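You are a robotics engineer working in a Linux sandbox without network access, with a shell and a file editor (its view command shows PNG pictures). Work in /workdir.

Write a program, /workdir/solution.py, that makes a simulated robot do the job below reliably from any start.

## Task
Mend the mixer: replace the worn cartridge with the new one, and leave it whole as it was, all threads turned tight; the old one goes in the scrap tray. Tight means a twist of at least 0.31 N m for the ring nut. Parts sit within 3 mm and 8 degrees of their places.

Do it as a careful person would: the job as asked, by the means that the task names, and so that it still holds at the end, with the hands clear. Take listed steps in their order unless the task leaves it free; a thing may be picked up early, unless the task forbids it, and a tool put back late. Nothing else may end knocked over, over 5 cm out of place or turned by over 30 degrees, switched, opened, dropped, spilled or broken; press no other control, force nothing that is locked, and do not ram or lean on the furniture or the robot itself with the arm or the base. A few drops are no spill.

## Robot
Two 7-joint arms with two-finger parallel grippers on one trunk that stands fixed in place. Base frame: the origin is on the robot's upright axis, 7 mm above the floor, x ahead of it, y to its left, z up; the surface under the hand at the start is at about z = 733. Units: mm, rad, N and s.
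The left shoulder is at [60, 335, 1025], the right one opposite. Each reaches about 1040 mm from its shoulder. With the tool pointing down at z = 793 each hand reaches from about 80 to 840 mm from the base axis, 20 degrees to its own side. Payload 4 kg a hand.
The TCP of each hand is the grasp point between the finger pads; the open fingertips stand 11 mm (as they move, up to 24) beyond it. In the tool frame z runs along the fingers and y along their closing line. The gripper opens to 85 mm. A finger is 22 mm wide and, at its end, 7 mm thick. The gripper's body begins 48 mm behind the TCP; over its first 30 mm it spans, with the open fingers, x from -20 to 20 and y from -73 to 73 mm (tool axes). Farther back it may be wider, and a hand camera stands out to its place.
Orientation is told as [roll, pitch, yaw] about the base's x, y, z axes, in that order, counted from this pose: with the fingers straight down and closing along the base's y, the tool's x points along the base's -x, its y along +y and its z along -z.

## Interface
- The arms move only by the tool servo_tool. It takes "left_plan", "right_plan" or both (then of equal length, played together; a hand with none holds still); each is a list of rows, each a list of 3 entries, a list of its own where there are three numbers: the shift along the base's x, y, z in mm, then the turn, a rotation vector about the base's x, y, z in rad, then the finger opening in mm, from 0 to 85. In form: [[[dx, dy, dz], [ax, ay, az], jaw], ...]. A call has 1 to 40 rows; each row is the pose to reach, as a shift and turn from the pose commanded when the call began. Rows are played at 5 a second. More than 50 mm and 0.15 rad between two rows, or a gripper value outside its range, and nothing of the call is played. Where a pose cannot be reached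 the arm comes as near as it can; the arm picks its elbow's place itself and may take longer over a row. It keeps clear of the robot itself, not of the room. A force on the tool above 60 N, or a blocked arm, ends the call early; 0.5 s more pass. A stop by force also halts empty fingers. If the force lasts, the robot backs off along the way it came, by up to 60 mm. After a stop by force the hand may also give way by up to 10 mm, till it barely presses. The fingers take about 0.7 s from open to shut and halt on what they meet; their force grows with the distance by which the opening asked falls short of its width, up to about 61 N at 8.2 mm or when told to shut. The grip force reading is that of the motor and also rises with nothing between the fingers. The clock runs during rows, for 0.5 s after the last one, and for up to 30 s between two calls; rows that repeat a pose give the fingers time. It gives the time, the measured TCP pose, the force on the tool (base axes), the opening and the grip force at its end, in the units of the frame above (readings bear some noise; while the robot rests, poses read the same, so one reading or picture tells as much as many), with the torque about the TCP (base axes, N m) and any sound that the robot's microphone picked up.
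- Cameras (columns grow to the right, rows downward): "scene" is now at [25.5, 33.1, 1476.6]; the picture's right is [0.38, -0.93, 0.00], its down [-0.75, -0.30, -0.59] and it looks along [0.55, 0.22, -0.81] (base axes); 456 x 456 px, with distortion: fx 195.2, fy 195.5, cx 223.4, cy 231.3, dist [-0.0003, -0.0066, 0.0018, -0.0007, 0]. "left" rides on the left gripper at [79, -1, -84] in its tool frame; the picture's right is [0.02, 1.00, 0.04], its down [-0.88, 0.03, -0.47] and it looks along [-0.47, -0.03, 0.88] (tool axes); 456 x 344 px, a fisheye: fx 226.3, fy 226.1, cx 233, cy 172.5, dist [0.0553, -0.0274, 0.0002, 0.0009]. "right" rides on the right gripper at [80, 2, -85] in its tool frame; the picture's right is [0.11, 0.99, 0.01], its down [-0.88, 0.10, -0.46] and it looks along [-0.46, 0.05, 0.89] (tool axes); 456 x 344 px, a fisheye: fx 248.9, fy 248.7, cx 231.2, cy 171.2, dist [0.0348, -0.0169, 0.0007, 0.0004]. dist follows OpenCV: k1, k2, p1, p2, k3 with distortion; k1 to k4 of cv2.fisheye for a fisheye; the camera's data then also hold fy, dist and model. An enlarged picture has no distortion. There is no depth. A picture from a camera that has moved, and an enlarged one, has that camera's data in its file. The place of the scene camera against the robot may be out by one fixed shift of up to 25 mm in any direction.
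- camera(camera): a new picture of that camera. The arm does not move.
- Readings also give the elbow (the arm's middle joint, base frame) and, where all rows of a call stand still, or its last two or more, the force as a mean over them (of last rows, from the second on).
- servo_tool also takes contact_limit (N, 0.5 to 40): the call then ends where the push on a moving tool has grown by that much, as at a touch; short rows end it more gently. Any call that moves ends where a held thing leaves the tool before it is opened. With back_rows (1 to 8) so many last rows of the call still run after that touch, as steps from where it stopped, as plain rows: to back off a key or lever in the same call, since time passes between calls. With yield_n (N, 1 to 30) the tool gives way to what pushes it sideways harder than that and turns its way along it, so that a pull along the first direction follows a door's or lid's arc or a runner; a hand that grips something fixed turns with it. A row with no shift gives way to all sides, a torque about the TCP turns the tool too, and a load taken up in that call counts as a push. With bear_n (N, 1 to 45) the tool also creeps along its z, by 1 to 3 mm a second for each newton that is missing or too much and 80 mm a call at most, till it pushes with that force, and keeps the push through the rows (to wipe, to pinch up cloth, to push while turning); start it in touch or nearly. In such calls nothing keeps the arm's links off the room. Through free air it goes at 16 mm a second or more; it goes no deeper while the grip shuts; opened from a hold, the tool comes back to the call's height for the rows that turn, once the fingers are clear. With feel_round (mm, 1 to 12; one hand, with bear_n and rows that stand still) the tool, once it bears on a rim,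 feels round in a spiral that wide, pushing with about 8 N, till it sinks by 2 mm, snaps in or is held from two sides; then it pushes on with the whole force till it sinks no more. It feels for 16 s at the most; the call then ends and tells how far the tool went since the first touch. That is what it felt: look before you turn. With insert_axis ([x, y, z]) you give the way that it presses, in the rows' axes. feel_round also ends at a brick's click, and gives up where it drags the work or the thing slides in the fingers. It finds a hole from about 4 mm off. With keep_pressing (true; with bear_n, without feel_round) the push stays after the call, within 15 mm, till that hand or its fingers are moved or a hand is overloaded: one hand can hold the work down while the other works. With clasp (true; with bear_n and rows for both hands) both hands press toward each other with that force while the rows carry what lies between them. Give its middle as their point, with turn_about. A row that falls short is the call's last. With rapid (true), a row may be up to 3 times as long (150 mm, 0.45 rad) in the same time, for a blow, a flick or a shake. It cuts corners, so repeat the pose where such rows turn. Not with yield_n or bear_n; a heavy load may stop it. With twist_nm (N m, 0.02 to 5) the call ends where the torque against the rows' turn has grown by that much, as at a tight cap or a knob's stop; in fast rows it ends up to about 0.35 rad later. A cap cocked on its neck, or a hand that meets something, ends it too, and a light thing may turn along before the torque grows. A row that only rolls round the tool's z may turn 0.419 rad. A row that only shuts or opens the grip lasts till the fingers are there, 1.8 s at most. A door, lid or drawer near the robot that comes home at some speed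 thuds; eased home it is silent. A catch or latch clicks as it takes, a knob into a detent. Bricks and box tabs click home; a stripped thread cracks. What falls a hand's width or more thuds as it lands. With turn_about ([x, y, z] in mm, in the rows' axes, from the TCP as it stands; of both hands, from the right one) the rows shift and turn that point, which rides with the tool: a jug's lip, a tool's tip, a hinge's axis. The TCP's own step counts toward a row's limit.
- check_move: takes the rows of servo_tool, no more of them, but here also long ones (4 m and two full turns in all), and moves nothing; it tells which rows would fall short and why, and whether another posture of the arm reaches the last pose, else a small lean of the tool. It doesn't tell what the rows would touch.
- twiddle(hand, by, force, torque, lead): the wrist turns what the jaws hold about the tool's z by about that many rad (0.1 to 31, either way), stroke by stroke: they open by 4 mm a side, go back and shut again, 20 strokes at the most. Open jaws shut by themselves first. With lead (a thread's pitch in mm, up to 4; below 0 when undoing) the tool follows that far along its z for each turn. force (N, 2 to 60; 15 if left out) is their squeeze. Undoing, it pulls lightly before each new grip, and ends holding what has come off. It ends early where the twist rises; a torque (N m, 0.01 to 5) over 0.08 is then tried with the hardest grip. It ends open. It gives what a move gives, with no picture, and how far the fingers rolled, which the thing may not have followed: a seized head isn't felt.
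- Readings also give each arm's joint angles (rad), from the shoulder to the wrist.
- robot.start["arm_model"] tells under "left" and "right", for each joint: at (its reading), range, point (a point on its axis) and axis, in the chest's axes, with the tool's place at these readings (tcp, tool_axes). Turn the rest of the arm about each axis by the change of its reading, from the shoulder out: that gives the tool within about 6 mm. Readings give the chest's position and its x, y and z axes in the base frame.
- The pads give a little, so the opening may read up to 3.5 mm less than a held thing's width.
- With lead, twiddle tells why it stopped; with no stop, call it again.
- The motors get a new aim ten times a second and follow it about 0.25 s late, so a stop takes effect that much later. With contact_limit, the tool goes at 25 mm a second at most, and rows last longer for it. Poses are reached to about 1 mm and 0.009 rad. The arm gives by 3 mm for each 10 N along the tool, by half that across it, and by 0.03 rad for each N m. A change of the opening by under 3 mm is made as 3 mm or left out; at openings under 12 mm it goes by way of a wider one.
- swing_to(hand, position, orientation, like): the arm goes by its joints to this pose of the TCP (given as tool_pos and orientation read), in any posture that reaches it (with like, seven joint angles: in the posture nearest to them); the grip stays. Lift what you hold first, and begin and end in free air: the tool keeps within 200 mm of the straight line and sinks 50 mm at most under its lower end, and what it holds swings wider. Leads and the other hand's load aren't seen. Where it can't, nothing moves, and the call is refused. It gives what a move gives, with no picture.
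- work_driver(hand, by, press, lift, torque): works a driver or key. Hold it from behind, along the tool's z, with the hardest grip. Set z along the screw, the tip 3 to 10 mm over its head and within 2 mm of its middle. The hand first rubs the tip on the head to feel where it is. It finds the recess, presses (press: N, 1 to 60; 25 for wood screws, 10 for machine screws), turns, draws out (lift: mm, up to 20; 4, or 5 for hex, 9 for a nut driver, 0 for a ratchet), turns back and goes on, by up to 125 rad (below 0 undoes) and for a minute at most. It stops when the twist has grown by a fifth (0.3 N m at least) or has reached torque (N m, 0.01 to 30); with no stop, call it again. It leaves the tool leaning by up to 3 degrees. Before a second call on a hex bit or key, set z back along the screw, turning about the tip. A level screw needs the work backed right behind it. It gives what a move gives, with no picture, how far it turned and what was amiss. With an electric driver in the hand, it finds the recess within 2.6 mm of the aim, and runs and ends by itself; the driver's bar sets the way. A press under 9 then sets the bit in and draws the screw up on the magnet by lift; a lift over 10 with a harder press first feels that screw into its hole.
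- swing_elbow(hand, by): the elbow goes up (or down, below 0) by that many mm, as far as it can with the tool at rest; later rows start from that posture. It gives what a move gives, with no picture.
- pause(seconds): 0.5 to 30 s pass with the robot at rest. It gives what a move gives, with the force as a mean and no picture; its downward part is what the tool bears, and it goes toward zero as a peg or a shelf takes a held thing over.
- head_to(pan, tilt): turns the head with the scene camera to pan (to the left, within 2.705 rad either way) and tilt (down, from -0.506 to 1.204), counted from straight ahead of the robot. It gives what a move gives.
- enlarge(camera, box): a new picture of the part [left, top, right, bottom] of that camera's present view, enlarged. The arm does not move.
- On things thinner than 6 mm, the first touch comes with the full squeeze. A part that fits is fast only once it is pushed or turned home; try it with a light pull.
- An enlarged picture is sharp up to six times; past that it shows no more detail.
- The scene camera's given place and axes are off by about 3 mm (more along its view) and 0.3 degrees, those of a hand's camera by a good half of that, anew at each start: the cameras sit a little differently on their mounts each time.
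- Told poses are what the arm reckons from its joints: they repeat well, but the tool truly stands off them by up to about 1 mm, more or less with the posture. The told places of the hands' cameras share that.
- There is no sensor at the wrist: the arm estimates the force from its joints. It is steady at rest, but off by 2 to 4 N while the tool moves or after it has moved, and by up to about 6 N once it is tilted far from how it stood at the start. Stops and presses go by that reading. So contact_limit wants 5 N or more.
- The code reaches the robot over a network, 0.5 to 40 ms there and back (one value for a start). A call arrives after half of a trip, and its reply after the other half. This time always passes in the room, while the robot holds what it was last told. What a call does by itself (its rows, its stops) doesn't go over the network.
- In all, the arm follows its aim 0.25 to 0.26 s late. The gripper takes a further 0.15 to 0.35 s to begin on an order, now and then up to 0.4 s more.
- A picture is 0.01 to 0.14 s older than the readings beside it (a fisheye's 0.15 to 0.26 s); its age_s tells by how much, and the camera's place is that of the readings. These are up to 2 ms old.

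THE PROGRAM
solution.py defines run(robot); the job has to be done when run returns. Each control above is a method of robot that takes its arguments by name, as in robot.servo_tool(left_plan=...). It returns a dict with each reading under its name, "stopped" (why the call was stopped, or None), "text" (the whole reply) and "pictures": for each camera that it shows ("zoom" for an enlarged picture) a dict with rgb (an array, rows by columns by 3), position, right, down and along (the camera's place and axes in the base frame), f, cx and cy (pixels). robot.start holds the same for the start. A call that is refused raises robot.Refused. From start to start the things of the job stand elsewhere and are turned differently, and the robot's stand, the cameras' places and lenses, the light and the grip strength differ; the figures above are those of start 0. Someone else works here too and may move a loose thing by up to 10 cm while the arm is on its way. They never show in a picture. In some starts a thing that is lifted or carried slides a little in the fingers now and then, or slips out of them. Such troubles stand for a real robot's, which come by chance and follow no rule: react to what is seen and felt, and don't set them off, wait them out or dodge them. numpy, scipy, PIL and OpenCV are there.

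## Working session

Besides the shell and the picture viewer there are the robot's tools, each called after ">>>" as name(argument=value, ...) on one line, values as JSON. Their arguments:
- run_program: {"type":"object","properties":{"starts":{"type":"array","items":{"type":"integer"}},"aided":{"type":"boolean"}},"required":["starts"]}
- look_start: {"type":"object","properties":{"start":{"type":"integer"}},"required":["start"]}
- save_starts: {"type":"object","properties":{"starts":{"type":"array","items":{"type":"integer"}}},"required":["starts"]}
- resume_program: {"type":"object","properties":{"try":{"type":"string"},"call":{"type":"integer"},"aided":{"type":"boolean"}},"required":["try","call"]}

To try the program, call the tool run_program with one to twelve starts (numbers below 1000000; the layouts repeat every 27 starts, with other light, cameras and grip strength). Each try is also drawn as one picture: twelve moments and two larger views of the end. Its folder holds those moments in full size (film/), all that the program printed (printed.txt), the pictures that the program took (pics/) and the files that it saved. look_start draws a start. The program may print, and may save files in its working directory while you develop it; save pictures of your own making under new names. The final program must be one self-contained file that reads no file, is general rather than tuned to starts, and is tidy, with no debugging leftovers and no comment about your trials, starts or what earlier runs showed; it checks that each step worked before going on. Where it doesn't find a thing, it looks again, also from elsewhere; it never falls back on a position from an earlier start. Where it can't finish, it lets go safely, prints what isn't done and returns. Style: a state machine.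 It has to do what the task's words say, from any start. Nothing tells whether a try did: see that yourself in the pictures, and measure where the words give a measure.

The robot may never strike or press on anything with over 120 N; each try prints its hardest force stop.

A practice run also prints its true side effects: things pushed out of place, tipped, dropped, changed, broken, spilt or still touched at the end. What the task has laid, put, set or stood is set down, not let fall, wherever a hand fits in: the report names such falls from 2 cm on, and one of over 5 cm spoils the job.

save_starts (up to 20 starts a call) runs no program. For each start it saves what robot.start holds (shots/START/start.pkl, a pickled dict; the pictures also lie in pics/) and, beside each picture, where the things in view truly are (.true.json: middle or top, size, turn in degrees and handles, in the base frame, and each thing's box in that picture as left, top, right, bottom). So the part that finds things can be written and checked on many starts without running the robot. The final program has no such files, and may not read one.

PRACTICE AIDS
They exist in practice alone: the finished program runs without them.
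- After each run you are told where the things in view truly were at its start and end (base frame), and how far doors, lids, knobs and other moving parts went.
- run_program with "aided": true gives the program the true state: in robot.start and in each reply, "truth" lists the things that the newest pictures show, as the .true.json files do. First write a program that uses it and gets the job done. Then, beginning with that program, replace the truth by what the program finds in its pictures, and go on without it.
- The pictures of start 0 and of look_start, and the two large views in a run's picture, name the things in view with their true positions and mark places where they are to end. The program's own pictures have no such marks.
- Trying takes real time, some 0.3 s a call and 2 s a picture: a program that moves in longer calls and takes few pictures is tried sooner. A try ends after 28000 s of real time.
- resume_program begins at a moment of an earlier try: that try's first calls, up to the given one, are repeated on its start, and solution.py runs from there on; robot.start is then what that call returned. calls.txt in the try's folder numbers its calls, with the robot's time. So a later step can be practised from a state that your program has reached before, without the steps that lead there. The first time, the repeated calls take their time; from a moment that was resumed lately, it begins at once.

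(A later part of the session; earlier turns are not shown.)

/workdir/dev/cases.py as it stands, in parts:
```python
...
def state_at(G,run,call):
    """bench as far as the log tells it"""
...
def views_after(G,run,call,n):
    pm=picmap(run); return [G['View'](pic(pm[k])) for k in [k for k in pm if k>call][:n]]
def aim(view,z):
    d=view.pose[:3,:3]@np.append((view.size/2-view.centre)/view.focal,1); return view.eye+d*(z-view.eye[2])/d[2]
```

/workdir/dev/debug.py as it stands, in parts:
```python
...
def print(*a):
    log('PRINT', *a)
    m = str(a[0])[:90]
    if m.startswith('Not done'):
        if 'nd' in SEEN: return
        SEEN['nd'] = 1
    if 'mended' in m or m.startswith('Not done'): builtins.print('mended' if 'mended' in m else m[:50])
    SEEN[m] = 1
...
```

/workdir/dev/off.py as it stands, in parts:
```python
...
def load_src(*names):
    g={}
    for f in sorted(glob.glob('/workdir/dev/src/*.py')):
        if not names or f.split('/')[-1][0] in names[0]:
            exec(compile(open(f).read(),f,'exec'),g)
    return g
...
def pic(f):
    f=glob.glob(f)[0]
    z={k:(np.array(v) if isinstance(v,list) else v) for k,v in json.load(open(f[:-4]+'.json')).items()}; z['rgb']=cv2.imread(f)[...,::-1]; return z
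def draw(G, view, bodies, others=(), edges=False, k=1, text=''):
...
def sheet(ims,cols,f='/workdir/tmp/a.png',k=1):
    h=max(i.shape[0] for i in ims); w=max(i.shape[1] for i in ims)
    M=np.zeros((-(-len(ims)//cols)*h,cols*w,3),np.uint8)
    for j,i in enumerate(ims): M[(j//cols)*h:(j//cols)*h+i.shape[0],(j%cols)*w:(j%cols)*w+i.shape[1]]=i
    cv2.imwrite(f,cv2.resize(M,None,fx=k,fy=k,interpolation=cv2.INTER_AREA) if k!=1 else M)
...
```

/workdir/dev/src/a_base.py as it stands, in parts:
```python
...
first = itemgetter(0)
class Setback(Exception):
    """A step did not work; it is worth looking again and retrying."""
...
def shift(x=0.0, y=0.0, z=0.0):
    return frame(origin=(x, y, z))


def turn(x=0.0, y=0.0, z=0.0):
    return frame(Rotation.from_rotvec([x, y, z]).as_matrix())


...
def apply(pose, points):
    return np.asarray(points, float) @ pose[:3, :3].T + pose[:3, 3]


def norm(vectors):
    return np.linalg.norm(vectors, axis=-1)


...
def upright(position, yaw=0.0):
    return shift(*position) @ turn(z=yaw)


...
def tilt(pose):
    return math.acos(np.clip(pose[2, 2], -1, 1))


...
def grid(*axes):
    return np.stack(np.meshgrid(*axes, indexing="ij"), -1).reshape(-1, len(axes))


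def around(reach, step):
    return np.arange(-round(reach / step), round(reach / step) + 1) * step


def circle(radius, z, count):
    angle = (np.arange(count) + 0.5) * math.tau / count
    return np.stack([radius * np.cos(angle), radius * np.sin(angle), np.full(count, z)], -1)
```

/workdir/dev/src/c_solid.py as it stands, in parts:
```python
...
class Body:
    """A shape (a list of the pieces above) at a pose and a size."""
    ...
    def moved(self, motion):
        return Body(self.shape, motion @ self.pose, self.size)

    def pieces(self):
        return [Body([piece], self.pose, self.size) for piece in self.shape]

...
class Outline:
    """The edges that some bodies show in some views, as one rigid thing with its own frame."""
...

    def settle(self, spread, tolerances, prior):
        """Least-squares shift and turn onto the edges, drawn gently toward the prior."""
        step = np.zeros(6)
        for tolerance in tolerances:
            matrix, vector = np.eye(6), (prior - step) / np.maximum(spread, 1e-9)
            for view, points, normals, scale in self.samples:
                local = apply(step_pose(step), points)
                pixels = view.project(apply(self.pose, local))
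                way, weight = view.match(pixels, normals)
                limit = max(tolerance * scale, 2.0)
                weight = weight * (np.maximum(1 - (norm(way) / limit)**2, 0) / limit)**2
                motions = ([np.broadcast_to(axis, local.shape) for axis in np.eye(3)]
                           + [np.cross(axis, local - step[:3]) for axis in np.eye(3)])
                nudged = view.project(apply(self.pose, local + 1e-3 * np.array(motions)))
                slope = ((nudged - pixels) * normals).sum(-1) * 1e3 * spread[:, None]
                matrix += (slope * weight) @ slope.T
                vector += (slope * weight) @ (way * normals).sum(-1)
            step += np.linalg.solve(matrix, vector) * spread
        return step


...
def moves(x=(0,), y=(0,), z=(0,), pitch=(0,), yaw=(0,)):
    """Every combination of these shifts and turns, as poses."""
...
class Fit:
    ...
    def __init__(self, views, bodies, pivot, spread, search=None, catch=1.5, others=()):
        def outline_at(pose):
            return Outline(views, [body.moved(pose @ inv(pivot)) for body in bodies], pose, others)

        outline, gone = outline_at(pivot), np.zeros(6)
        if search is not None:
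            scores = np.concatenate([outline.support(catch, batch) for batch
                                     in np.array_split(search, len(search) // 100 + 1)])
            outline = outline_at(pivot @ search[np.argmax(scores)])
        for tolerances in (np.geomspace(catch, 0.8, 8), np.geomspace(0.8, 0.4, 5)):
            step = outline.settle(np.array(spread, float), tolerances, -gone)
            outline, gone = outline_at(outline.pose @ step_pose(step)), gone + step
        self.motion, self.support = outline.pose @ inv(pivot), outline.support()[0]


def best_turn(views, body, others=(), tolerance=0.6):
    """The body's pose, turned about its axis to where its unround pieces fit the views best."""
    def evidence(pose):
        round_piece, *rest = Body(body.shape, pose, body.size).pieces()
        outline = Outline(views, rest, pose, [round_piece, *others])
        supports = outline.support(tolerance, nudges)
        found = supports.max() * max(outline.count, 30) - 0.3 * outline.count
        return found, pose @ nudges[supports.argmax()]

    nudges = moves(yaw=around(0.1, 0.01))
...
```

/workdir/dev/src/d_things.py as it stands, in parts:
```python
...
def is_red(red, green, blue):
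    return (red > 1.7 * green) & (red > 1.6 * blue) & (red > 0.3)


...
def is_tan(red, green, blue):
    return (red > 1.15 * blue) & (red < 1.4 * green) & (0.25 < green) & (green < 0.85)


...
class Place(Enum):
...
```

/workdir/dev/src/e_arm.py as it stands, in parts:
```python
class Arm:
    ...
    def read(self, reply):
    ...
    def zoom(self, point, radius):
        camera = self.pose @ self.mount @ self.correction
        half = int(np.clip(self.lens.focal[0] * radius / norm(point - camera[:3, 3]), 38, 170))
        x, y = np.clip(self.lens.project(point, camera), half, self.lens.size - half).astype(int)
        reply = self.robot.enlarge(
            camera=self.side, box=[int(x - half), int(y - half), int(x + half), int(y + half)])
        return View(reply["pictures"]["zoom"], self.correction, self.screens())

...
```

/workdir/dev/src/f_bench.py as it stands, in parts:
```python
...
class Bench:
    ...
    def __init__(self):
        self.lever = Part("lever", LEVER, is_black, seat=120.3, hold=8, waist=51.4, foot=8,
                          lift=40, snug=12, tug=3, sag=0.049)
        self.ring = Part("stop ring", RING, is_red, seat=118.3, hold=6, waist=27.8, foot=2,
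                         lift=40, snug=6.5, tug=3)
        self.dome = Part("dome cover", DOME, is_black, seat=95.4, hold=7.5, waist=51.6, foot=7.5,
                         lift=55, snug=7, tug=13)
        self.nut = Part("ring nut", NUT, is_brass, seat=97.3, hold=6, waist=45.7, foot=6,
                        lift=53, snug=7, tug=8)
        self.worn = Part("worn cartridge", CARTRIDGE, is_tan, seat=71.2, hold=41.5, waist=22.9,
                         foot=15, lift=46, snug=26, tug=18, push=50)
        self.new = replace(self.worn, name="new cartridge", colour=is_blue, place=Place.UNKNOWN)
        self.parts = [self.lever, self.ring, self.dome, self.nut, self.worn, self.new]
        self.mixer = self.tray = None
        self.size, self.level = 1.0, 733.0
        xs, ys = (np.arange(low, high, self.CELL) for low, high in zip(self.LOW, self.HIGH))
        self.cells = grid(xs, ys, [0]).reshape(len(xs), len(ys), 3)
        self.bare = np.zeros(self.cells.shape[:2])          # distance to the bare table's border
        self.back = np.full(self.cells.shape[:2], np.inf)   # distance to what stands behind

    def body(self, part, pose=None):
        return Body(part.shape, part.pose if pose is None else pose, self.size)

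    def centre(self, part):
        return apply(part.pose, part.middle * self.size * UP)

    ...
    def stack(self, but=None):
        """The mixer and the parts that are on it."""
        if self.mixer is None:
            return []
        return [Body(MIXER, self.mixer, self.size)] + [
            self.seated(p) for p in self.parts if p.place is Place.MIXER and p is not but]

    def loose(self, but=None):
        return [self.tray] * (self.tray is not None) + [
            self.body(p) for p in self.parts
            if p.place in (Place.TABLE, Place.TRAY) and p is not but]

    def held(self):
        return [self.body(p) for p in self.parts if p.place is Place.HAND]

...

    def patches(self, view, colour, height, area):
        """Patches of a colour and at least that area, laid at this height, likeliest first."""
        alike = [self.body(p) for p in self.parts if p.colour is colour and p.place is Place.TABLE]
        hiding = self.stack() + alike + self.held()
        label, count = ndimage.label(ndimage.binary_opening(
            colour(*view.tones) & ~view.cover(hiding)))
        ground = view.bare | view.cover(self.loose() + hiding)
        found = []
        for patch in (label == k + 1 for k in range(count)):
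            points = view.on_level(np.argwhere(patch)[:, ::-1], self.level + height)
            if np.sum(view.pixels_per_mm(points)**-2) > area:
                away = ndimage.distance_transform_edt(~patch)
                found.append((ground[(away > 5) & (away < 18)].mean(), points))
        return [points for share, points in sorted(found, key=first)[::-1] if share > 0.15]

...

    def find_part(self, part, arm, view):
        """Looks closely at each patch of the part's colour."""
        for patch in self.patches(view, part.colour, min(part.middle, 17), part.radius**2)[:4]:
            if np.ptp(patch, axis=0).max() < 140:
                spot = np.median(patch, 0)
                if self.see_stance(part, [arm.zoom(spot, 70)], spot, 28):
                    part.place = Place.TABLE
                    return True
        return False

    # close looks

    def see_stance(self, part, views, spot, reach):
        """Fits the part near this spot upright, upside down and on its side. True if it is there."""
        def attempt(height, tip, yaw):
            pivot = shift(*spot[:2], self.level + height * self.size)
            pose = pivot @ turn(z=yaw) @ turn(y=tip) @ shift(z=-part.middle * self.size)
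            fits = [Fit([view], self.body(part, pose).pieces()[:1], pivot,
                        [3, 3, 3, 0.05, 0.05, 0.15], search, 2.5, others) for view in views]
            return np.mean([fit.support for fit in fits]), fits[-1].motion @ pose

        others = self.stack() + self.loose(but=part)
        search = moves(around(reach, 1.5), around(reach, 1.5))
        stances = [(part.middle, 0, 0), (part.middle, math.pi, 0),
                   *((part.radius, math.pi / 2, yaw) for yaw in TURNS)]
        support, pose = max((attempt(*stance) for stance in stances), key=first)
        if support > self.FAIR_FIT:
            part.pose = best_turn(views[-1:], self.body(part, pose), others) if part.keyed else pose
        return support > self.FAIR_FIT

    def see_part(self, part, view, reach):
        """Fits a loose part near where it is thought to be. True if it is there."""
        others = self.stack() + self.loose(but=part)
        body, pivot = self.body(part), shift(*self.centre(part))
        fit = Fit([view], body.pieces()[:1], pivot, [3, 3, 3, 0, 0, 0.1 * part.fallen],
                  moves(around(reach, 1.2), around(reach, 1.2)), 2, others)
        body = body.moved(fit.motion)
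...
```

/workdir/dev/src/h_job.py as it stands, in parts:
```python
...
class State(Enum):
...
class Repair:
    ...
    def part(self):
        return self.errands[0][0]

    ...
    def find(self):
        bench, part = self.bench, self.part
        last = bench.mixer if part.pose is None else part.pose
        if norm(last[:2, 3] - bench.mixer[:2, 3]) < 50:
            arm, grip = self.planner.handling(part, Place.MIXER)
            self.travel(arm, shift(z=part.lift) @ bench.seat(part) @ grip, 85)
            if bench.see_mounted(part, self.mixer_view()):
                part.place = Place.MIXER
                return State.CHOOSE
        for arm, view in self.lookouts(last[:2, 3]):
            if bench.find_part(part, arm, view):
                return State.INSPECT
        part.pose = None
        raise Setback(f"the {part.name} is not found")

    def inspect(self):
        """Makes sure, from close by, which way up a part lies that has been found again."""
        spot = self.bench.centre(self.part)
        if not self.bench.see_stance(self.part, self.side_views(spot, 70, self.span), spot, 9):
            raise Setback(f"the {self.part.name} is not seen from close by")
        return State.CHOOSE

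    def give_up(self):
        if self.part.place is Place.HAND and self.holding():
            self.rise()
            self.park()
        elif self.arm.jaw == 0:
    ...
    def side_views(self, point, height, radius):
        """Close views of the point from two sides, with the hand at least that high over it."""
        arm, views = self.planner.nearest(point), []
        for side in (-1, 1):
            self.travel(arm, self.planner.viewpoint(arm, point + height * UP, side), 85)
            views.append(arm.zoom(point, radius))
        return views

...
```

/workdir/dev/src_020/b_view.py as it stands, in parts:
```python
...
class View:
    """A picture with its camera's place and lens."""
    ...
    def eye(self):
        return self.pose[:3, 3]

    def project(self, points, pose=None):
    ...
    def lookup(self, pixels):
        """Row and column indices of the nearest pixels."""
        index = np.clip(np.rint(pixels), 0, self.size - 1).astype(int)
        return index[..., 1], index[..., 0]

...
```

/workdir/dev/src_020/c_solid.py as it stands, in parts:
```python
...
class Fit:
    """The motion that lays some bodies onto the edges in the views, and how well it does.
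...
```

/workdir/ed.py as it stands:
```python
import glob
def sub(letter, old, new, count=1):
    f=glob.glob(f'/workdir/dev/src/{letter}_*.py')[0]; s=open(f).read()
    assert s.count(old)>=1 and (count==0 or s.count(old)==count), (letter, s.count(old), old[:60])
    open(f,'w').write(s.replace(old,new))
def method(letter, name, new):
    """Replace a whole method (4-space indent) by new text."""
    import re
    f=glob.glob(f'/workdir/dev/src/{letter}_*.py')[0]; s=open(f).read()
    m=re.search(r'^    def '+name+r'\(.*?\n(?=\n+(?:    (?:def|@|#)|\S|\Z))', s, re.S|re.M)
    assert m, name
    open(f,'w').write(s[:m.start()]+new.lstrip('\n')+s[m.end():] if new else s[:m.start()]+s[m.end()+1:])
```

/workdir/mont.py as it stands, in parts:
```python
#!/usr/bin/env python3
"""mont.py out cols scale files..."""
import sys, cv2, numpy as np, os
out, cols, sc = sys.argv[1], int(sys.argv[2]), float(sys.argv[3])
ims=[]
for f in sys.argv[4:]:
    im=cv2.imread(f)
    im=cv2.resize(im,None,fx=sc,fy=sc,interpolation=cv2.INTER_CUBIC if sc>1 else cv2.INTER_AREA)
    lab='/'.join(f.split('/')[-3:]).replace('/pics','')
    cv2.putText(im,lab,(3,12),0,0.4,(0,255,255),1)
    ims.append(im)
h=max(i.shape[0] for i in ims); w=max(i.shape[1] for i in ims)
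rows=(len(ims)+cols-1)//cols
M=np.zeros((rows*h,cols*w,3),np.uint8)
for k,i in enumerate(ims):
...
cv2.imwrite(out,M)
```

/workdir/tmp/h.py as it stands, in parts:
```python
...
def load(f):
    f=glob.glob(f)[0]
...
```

```bash
cd /workdir && ls shots | tr '\n' ' '; ls shots/1/pics; python - <<'E'
import json; print(open('/workdir/shots/1/pics/000_scene.true.json').read()[:700].replace('\n','').replace('  ',''))
E
```

```text
0 1 10 11 12 13 2 3 30 36 4 5 57 6 63 7 8 9 000_left.json
000_left.png
000_left.true.json
000_right.json
000_right.png
000_right.true.json
000_scene.json
000_scene.png
000_scene.true.json
{"time_s": 0.0, "things": [{"name": "new cartridge", "centre": [731.0, 19.0, 783.0], "size": [35.0, 33.0, 70.0], "yaw": -36.0, "tilt": 0, "foot_top_z": [747.0, 818.0], "box": [210, 213, 219, 228]}, {"name": "mixer lever", "centre": [691.0, 154.0, 879.0], "size": [112.0, 51.0, 30.0], "yaw": -87.0, "tilt": 3, "foot_top_z": [862.0, 897.0], "box": [160, 203, 192, 218]}, {"name": "dome cover", "centre": [692.0, 124.0, 852.0], "size": [50.0, 50.0, 21.0], "yaw": -87.0, "tilt": 0, "foot_top_z": [842.0, 862.0], "box": [179, 213, 192, 223]}, {"name": "scrap tray", "top": [699.0, -256.0, 752.0], "size": [117.0, 138.0], "yaw": -137.0}]}
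```

>>> save_starts(starts=[2700,2701,2702,2703,2704,2705,2706,2707,2708,2709,2710,2711,2712,2713,5400,5402,5408,5410,5412,5413])

```text
shots/2700: start.pkl, pics/000_scene.true.json, pics/000_right.true.json, pics/000_left.true.json
shots/2701: start.pkl, pics/000_scene.true.json, pics/000_right.true.json, pics/000_left.true.json
shots/2702: start.pkl, pics/000_scene.true.json, pics/000_right.true.json, pics/000_left.true.json
shots/2703: start.pkl, pics/000_scene.true.json, pics/000_right.true.json, pics/000_left.true.json
shots/2704: start.pkl, pics/000_scene.true.json, pics/000_right.true.json, pics/000_left.true.json
shots/2705: start.pkl, pics/000_scene.true.json, pics/000_right.true.json, pics/000_left.true.json
shots/2706: start.pkl, pics/000_scene.true.json, pics/000_right.true.json, pics/000_left.true.json
shots/2707: start.pkl, pics/000_scene.true.json, pics/000_right.true.json, pics/000_left.true.json
shots/2708: start.pkl, pics/000_scene.true.json, pics/000_right.true.json, pics/000_left.true.json
shots/2709: start.pkl, pics/000_scene.true.json, pics/000_right.true.json, pics/000_left.true.json
shots/2710: start.pkl, pics/000_scene.true.json, pics/000_right.true.json, pics/000_left.true.json
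shots/2711: start.pkl, pics/000_scene.true.json, pics/000_right.true.json, pics/000_left.true.json
shots/2712: start.pkl, pics/000_scene.true.json, pics/000_right.true.json, pics/000_left.true.json
shots/2713: start.pkl, pics/000_scene.true.json, pics/000_right.true.json, pics/000_left.true.json
shots/5400: start.pkl, pics/000_scene.true.json, pics/000_right.true.json, pics/000_left.true.json
shots/5402: start.pkl, pics/000_scene.true.json, pics/000_right.true.json, pics/000_left.true.json
shots/5408: start.pkl, pics/000_scene.true.json, pics/000_right.true.json, pics/000_left.true.json
shots/5410: start.pkl, pics/000_scene.true.json, pics/000_right.true.json, pics/000_left.true.json
shots/5412: start.pkl, pics/000_scene.true.json, pics/000_right.true.json, pics/000_left.true.json
shots/5413: start.pkl, pics/000_scene.true.json, pics/000_right.true.json, pics/000_left.true.json
```

```bash
cd /workdir/dev && cat > t_tray.py <<'E'
from cases import *
G=load_src('abcdef'); globals().update(G); ims=[]
for d in sorted(glob.glob('/workdir/shots/*'),key=lambda d:(int(d.split('/')[-1])%27,d)):
    s=int(d.split('/')[-1]); v=View(pic(d+'/pics/000_scene.png')); T=json.load(open(d+'/pics/000_scene.true.json'))['things']
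    t=[x for x in T if x['name']=='scrap tray' and 'top' in x]
    if not t: print(s,'-',end=' | '); continue
    P=upright(t[0]['top'],np.radians(t[0]['yaw'])); col=lambda pts:np.median(v.rgb[v.lookup(v.project(apply(P,pts)))],0)+3
    a=col(grid(around(30,10),around(30,10),[0]))/col(circle(115,-4,40))
    print(s,f'{a[0]/a[1]:.2f} {a[0]/a[2]:.2f} {a[0]:.2f}',end=' | ')
    if s>100: ims.append(v.rgb[130:330,90:390,::-1].astype(np.uint8))
sheet(ims,5)
E
python t_tray.py
```

```text
0 2.30 2.72 1.05 | 2700 1.90 3.52 1.14 | 5400 2.04 3.70 0.97 | 1 2.19 2.65 1.12 | 2701 2.03 2.72 0.90 | 2 1.93 3.60 1.06 | 2702 2.06 2.77 1.03 | 5402 0.99 0.96 1.13 | 2703 1.88 3.18 1.15 | 3 2.15 3.16 0.97 | 30 1.85 2.57 0.99 | 57 2.14 2.91 1.27 | 2704 1.96 2.84 0.96 | 4 2.05 2.77 0.98 | 2705 2.23 2.79 1.14 | 5 2.27 2.75 1.16 | 2706 1.80 3.05 0.77 | 6 2.22 3.24 0.96 | 2707 1.87 3.05 1.03 | 7 1.86 2.55 0.97 | 2708 2.07 3.02 1.06 | 5408 1.92 2.81 1.15 | 8 2.06 2.92 0.97 | 2709 2.29 3.78 1.06 | 36 1.90 2.95 1.06 | 63 2.01 2.63 1.06 | 9 2.12 3.29 0.87 | 10 1.84 3.59 0.83 | 2710 2.01 3.53 1.02 | 5410 1.93 2.28 1.05 | 11 2.28 2.81 1.03 | 2711 2.02 3.48 1.12 | 12 2.01 2.89 1.18 | 2712 1.90 2.65 1.03 | 5412 2.21 3.78 1.02 | 13 1.86 3.24 0.99 | 2713 1.96 2.69 1.14 | 5413 2.08 3.95 1.21 | 
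```

View /workdir/tmp/a.png

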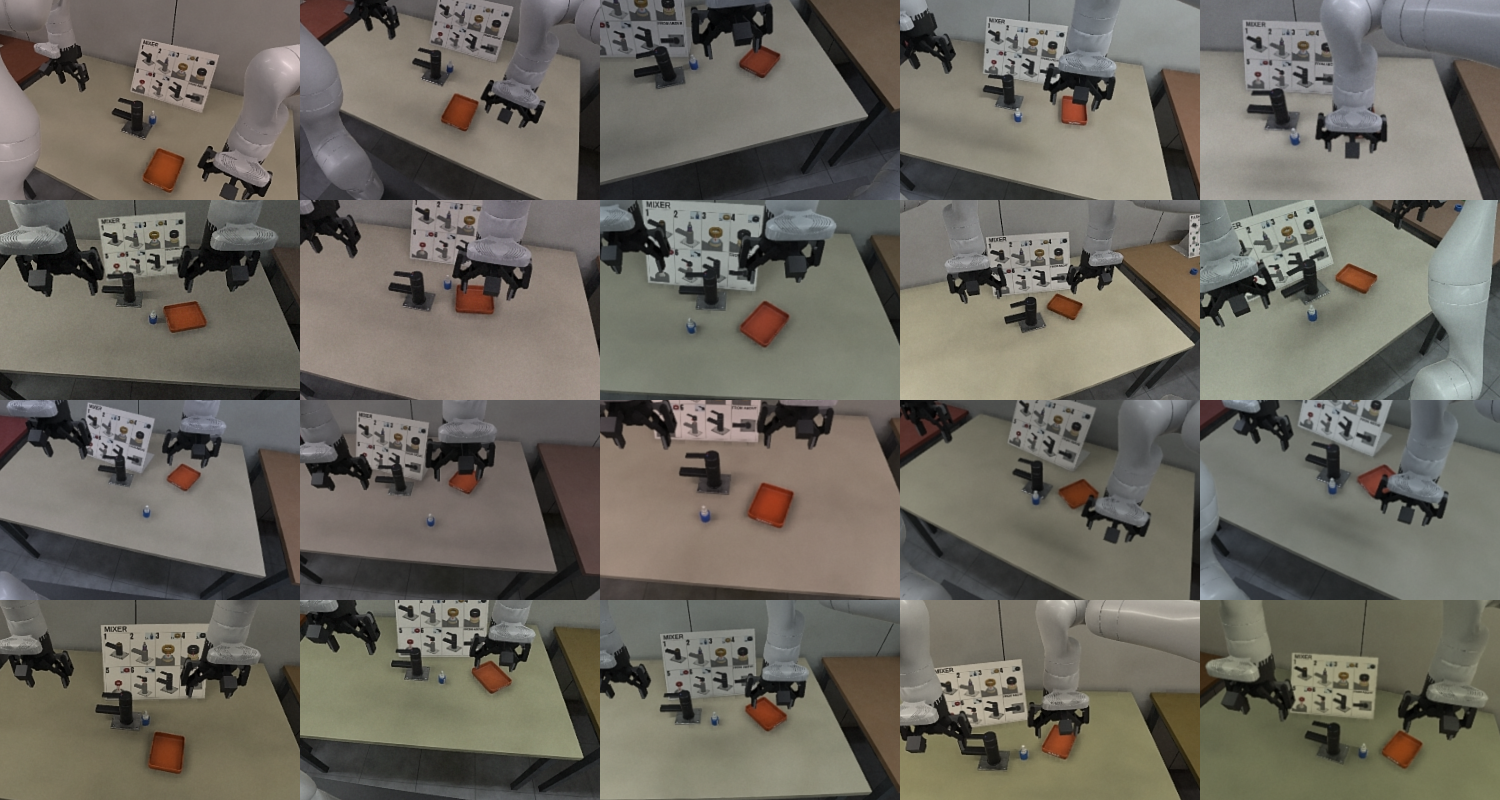

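```bash
cd /workdir && python - <<'E'
from ed import *
sub('d','(red > 1.7 * green) & (red > 1.6 * blue) & (red > 0.3)','(red > 1.45 * green) & (red > 1.5 * blue) & (red > 0.3)')
sub('d','''    return (red > 1.15 * blue) & (red < 1.4 * green) & (0.25 < green) & (green < 0.85)''','''    return (1.15 * blue < red) & (red < np.minimum(2 * blue, 1.4 * green)) & (abs(green - 0.55) < 0.3)''')
sub('f','seat=97.3, hold=6, waist=45.7','seat=97.6, hold=6, waist=45.6')
sub('f','''    def patches(self, view, colour, height, area):
        """Patches of a colour and at least that area, laid at this height, likeliest first."""
        alike = [self.body(p) for p in self.parts if p.colour is colour and p.place is Place.TABLE]
        hiding = self.stack() + alike + self.held()
''','''    def patches(self, view, colour, height, area, but=()):
        """Patches of a colour and at least that area, laid at this height, likeliest first."""
        hiding = [*self.stack(), *self.held(), *but,
                  *(self.body(p) for p in self.parts if p.place is Place.TABLE)]
''')
method('f','find_part','''
    def find_part(self, part, arm, view):
        """Looks closely at each patch of the part's colour."""
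        but = [Body(self.tray.shape, self.tray.pose, 1.05)] if part.colour is is_red else []
        for patch in self.patches(view, part.colour, min(part.middle, 17), part.radius**2, but)[:5]:
            spot = np.median(patch, 0)
            if (np.ptp(patch, axis=0).max() < 150 and not self.is_ruled_out(spot)
                    and self.see_stance(part, [arm.zoom(spot, 70)], spot, 28) > self.FAIR_FIT
                    and not self.is_ruled_out(self.centre(part))):
                part.place = Place.TABLE
                return True
        return False

    def is_ruled_out(self, spot):
        return any(norm(spot - other) < 20 for other in self.ruled_out)
''')
method('f','see_stance','''
    def see_stance(self, part, views, spot, reach):
        """Fits the part near this spot, whichever way up it is. Returns how well it fits."""
        def attempt(tip, yaw):
            height = max(part.middle * abs(math.cos(tip)), part.radius * math.sin(tip))
            pivot = shift(*spot[:2], self.level + height * self.size + 5 * abs(math.sin(2 * tip)))
            pose = pivot @ turn(z=yaw) @ turn(y=tip) @ shift(z=-part.middle * self.size)
            supports = []
            for view, (spread, search) in zip(views, stages):
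                fit = Fit([view], self.body(part, pose).pieces()[:1], pivot, spread, search, 3, others)
                pivot, pose = fit.motion @ pivot, fit.motion @ pose
                supports.append(fit.support)
            return np.mean(supports) - 0.05 * abs(math.sin(2 * tilt(pose))), pose

        others = self.stack() + self.loose(but=part)
        stages = [([5, 5, 5, 0.1, 0.1, 0.15], moves(around(reach, 2), around(reach, 2))),
                  ([2, 2, 2, 0.02, 0.02, 0.02], moves(around(4, 1), around(4, 1)))]
        tips = np.arange(5 if part is self.ring else 9) * math.pi / 8   # the ring has no top side
        stances = [(tip, yaw) for tip in tips for yaw
                   in np.linspace(0, math.tau, round(1 + 17 * math.sin(tip)), endpoint=False)]
        support, pose = max((attempt(*stance) for stance in stances), key=first)
        part.pose = best_turn(views[-1:], self.body(part, pose), others) if part.keyed else pose
        return support
''')
sub('f','''        self.mixer = self.tray = None
''','''        self.mixer = self.tray = None
        self.ruled_out = []         # places where a lost part only seemed to be
''')
method('h','inspect','''
    def inspect(self):
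        """Makes sure, from close by, which way up a part lies that has been found again."""
        bench, spot = self.bench, self.bench.centre(self.part)
        views = self.side_views(spot, 70, self.span)
        if bench.see_stance(self.part, views, spot, 16) < bench.GOOD_FIT:
            bench.ruled_out.append(spot)
            raise Setback(f"the {self.part.name} is not seen from close by")
        bench.ruled_out.clear()
        return State.CHOOSE
''')
sub('h','''        part.pose = None
''','''        part.pose = None
        bench.ruled_out.clear()
''')
E
cat > dev/t_insp.py <<'E'
from cases import *
from multiprocessing import Pool
G=load_src('abcdef'); globals().update(G)
def one(a):
    run,c,label=a; b,part=state_at(G,run,c); vs=views_after(G,run,c,2); spot=(aim(vs[0],b.level+12)+aim(vs[1],b.level+12))/2
    t=time.time(); rec=[]; import builtins
    def mx(*x,**k):
        if k.get('key') is first and len(x)==1:
            l=list(x[0]); rec.append(l); return builtins.max(l,**k)
        return builtins.max(*x,**k)
    G['max']=mx; s=b.see_stance(part,vs,spot,16); del G['max']
    rival=max([q for q,p in rec[0] if p[:3,2]@part.pose[:3,2]<0.7] or [0])
    return f'{run[-2:]}@{c} {part.name[:6]} true {label} -> {np.degrees(tilt(part.pose)):.0f} sup {s:.2f} rival {rival:.2f} h {b.centre(part)[2]-b.level:.0f} {time.time()-t:.0f}s'
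C=[(f'024_start{s}',c,l) for s,c,l in [(0,41,3),(0,70,'F'),(0,181,'F'),(1,40,180),(1,77,'?'),(1,107,180),(1,174,'?'),(1,207,90),(1,318,90),(1,568,'F?'),(2,40,0),(2,71,'F'),(2,101,0),(2,179,0),(2,208,90),(2,279,0),(2,394,'F'),(3,39,180),(3,71,180),(3,103,180),(3,173,166),(3,216,'F'),(3,236,'F?'),(4,38,180),(4,70,'F?'),(4,92,160),(4,121,0),(4,190,180),(4,220,'?'),(4,239,'F'),(6,40,0),(6,78,'F'),(6,108,0),(6,175,180),(6,205,80),(6,222,80)]]
if __name__=='__main__':
    with Pool(6) as p: print('\n'.join(p.map(one,C)))
E
cd dev; nproc; OMP_NUM_THREADS=1 python t_insp.py
```

```text
2
t0@41 lever true 3 -> 3 sup 0.66 rival 0.52 h 14 57s
t0@70 stop r true F -> 91 sup 0.18 rival 0.18 h 13 28s
t0@181 stop r true F -> 86 sup 0.19 rival 0.19 h 15 29s
t1@40 lever true 180 -> 179 sup 0.69 rival 0.51 h 15 58s
t1@77 stop r true ? -> 1 sup 0.82 rival 0.24 h 7 27s
t1@107 dome c true 180 -> 180 sup 0.70 rival 0.33 h 14 53s
t1@174 ring n true ? -> 0 sup 0.83 rival 0.28 h 9 50s
t1@207 worn c true 90 -> 90 sup 0.67 rival 0.18 h 19 46s
t1@318 new ca true 90 -> 90 sup 0.71 rival 0.17 h 19 44s
t1@568 stop r true F? -> 90 sup 0.28 rival 0.27 h 14 27s
t2@40 lever true 0 -> 0 sup 0.69 rival 0.52 h 16 57s
t2@71 stop r true F -> 89 sup 0.35 rival 0.34 h 14 28s
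t2@101 dome c true 0 -> 0 sup 0.76 rival 0.43 h 11 54s
t2@179 ring n true 0 -> 28 sup 0.64 rival 0.50 h 12 58s
t2@208 worn c true 90 -> 155 sup 0.38 rival 0.34 h 31 53s
t2@279 worn c true 0 -> 0 sup 0.66 rival 0.20 h 29 45s
t2@394 new ca true F -> 87 sup 0.14 rival 0.12 h 16 46s
t3@39 lever true 180 -> 180 sup 0.69 rival 0.54 h 15 59s
t3@71 stop r true 180 -> 1 sup 0.80 rival 0.33 h 4 27s
t3@103 dome c true 180 -> 180 sup 0.71 rival 0.27 h 10 54s
t3@173 ring n true 166 -> 163 sup 0.52 rival 0.37 h 13 54s
t3@216 worn c true F -> 156 sup 0.34 rival 0.30 h 26 47s
t3@236 worn c true F? -> 156 sup 0.28 rival 0.26 h 28 50s
t4@38 lever true 180 -> 179 sup 0.66 rival 0.54 h 15 59s
t4@70 stop r true F? -> 68 sup 0.31 rival 0.25 h 15 27s
t4@92 stop r true 160 -> 21 sup 0.79 rival 0.40 h 7 29s
t4@121 dome c true 0 -> 0 sup 0.71 rival 0.41 h 11 50s
t4@190 ring n true 180 -> 180 sup 0.74 rival 0.50 h 9 38s
t4@220 worn c true ? -> 90 sup 0.59 rival 0.31 h 16 43s
t4@239 worn c true F -> 159 sup 0.31 rival 0.21 h 28 35s
t6@40 lever true 0 -> 0 sup 0.71 rival 0.53 h 16 53s
t6@78 stop r true F -> 91 sup 0.27 rival 0.27 h 14 25s
t6@108 dome c true 0 -> 0 sup 0.73 rival 0.27 h 10 50s
t6@175 ring n true 180 -> 180 sup 0.73 rival 0.49 h 8 32s
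t6@205 worn c true 80 -> 80 sup 0.68 rival 0.16 h 24 39s
t6@222 worn c true 80 -> 80 sup 0.68 rival 0.24 h 24 28s
```

```bash
cd /workdir && python - <<'E'
from ed import *
sub('c','''    def settle(self, spread''','''    def best_move(self, tolerance, moves):
        """The highest support among these moves, and the move that has it."""
        supports = np.concatenate([self.support(tolerance, batch) for batch
                                   in np.array_split(moves, len(moves) // 100 + 1)])
        return supports.max(), moves[supports.argmax()]

    def settle(self, spread''')
sub('c','''            scores = np.concatenate([outline.support(catch, batch) for batch
                                     in np.array_split(search, len(search) // 100 + 1)])
            outline = outline_at(pivot @ search[np.argmax(scores)])
''','''            outline = outline_at(pivot @ outline.best_move(catch, search)[1])
''')
sub('c','''        supports = outline.support(tolerance, nudges)
        found = supports.max() * max(outline.count, 30) - 0.3 * outline.count
        return found, pose @ nudges[supports.argmax()]
''','''        support, nudge = outline.best_move(tolerance, nudges)
        return support * max(outline.count, 30) - 0.3 * outline.count, pose @ nudge
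''')
method('f','see_stance','''
    def see_stance(self, part, views, spot, reach):
        """Fits the part near this spot, whichever way up it is. Returns how well it fits."""
        def guess(tip, yaw):
            height = max(part.middle * abs(math.cos(tip)), part.radius * math.sin(tip))
            pivot = shift(*spot[:2], self.level + height * self.size + 5 * abs(math.sin(2 * tip)))
            stance = turn(z=yaw) @ turn(y=tip) @ shift(z=-part.middle * self.size)
            outline = Outline(views[:1], [core.moved(pivot @ stance)], pivot)
            support, move = outline.best_move(3, wide)
            return support, pivot @ move, stance

        def attempt(pivot, stance):
            supports = []
            for view, spread in zip(views, ([5, 5, 5, 0.15, 0.15, 0.15], [2, 2, 2, 0.02, 0.02, 0.02])):
                fit = Fit([view], [core.moved(pivot @ stance)], pivot, spread, near, 2.5, others)
                pivot = fit.motion @ pivot
                supports.append(fit.support)
            askew = abs(math.sin(2 * tilt(pivot @ stance)))
            return np.mean(supports) - 0.05 * askew, pivot @ stance

        core, others = self.body(part, np.eye(4)).pieces()[0], self.stack() + self.loose(but=part)
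        wide, near = moves(around(reach, 2), around(reach, 2)), moves(around(4, 1), around(4, 1))
        tips = np.arange(5 if part is self.ring else 9) * math.pi / 8   # the ring has no top side
        guesses = [guess(tip, yaw) for tip in tips for yaw
                   in np.linspace(0, math.tau, round(1 + 19 * math.sin(tip)), endpoint=False)]
        likeliest = [guesses[0], guesses[-1], *sorted(guesses[1:-1], key=first)[-8:]]
        support, pose = max((attempt(pivot, stance) for _, pivot, stance in likeliest), key=first)
        part.pose = best_turn(views[-1:], self.body(part, pose), others) if part.keyed else pose
        return support
''')
sub('h','views, spot, 16) < bench.GOOD_FIT','views, spot, 24) < bench.GOOD_FIT')
sub('f','spot, 28) > self.FAIR_FIT','spot) > self.FAIR_FIT')
sub('h','views, spot, 24) <','views, spot) <')
sub('f','def see_stance(self, part, views, spot, reach)','def see_stance(self, part, views, spot)')
sub('f','moves(around(reach, 2), around(reach, 2)), moves','moves(around(28, 2), around(28, 2)), moves')
s=open('dev/t_insp.py').read()
s=s.replace('vs,spot,16','vs,spot').replace('Pool(6)','Pool(2)').replace("    return f'{run","    cv2.imwrite(f'/workdir/tmp/i_{run[-1]}_{c}.png',np.hstack([draw(G,v,[b.body(part)]) for v in vs]))\n    return f'{run").replace("'\\n'.join","' | '.join").replace(' true ',' ').replace('sup ','').replace('rival ','').replace('[:6]','[:4]')
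open('dev/t_insp.py','w').write(s)
E
cd dev; OMP_NUM_THREADS=1 python t_insp.py; cd ..; python mont.py tmp/a.png 2 0.8 tmp/i_2_179.png tmp/i_2_208.png
```

```text
t0@41 leve 3 -> 3 0.66 0.52 h 14 4s | t0@70 stop F -> 92 0.21 0.21 h 14 3s | t0@181 stop F -> 67 0.19 0.18 h 16 3s | t1@40 leve 180 -> 179 0.69 0.58 h 15 4s | t1@77 stop ? -> 1 0.82 0.15 h 7 2s | t1@107 dome 180 -> 180 0.82 0.36 h 14 4s | t1@174 ring ? -> 0 0.85 0.30 h 9 4s | t1@207 worn 90 -> 90 0.67 0.12 h 19 4s | t1@318 new  90 -> 90 0.71 0.14 h 19 4s | t1@568 stop F? -> 89 0.29 0.29 h 14 2s | t2@40 leve 0 -> 0 0.69 0.52 h 16 4s | t2@71 stop F -> 91 0.38 0.38 h 14 3s | t2@101 dome 0 -> 0 0.76 0.30 h 11 4s | t2@179 ring 0 -> 4 0.52 0.52 h 7 5s | t2@208 worn 90 -> 158 0.26 0.18 h 29 5s | t2@279 worn 0 -> 0 0.66 0.27 h 29 5s | t2@394 new  F -> 90 0.14 0.12 h 18 5s | t3@39 leve 180 -> 180 0.69 0.43 h 15 5s | t3@71 stop 180 -> 1 0.80 0.31 h 4 2s | t3@103 dome 180 -> 180 0.71 0.26 h 10 4s | t3@173 ring 166 -> 165 0.53 0.34 h 14 4s | t3@216 worn F -> 156 0.34 0.21 h 26 4s | t3@236 worn F? -> 157 0.29 0.16 h 27 5s | t4@38 leve 180 -> 179 0.65 0.57 h 15 4s | t4@70 stop F? -> 69 0.26 0.21 h 18 3s | t4@92 stop 160 -> 21 0.80 0.25 h 7 2s | t4@121 dome 0 -> 0 0.71 0.34 h 11 4s | t4@190 ring 180 -> 180 0.74 0.50 h 9 4s | t4@220 worn ? -> 90 0.59 0.14 h 16 4s | t4@239 worn F -> 160 0.32 0.19 h 25 4s | t6@40 leve 0 -> 0 0.71 0.53 h 16 4s | t6@78 stop F -> 92 0.25 0.25 h 14 3s | t6@108 dome 0 -> 0 0.73 0.28 h 10 4s | t6@175 ring 180 -> 180 0.76 0.56 h 8 4s | t6@205 worn 80 -> 80 0.58 0.12 h 24 4s | t6@222 worn 80 -> 80 0.60 0.12 h 24 4s
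```

View /workdir/tmp/a.png

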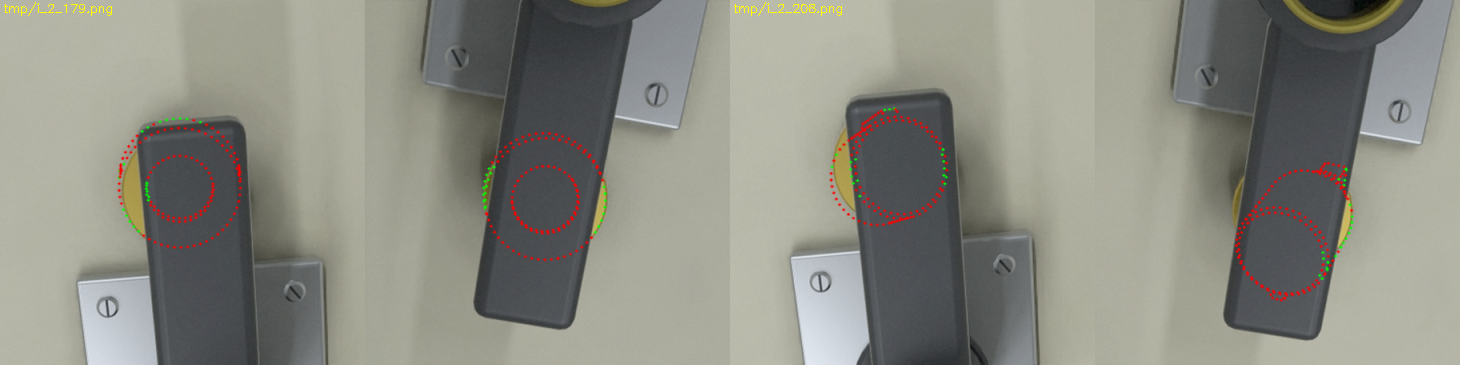

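```bash
cd /workdir && wc -l dev/src/*.py && cat build.sh
```

```text
  120 dev/src/a_base.py
  128 dev/src/b_view.py
  255 dev/src/c_solid.py
  145 dev/src/d_things.py
  184 dev/src/e_arm.py
  269 dev/src/f_bench.py
  187 dev/src/g_plan.py
  517 dev/src/h_job.py
 1805 total
#!/bin/bash
cd /workdir; cat dev/src/*.py > solution.py; [ "$1" = final ] || cat dev/debug.py >> solution.py; python -m py_compile solution.py; wc -l solution.py
```

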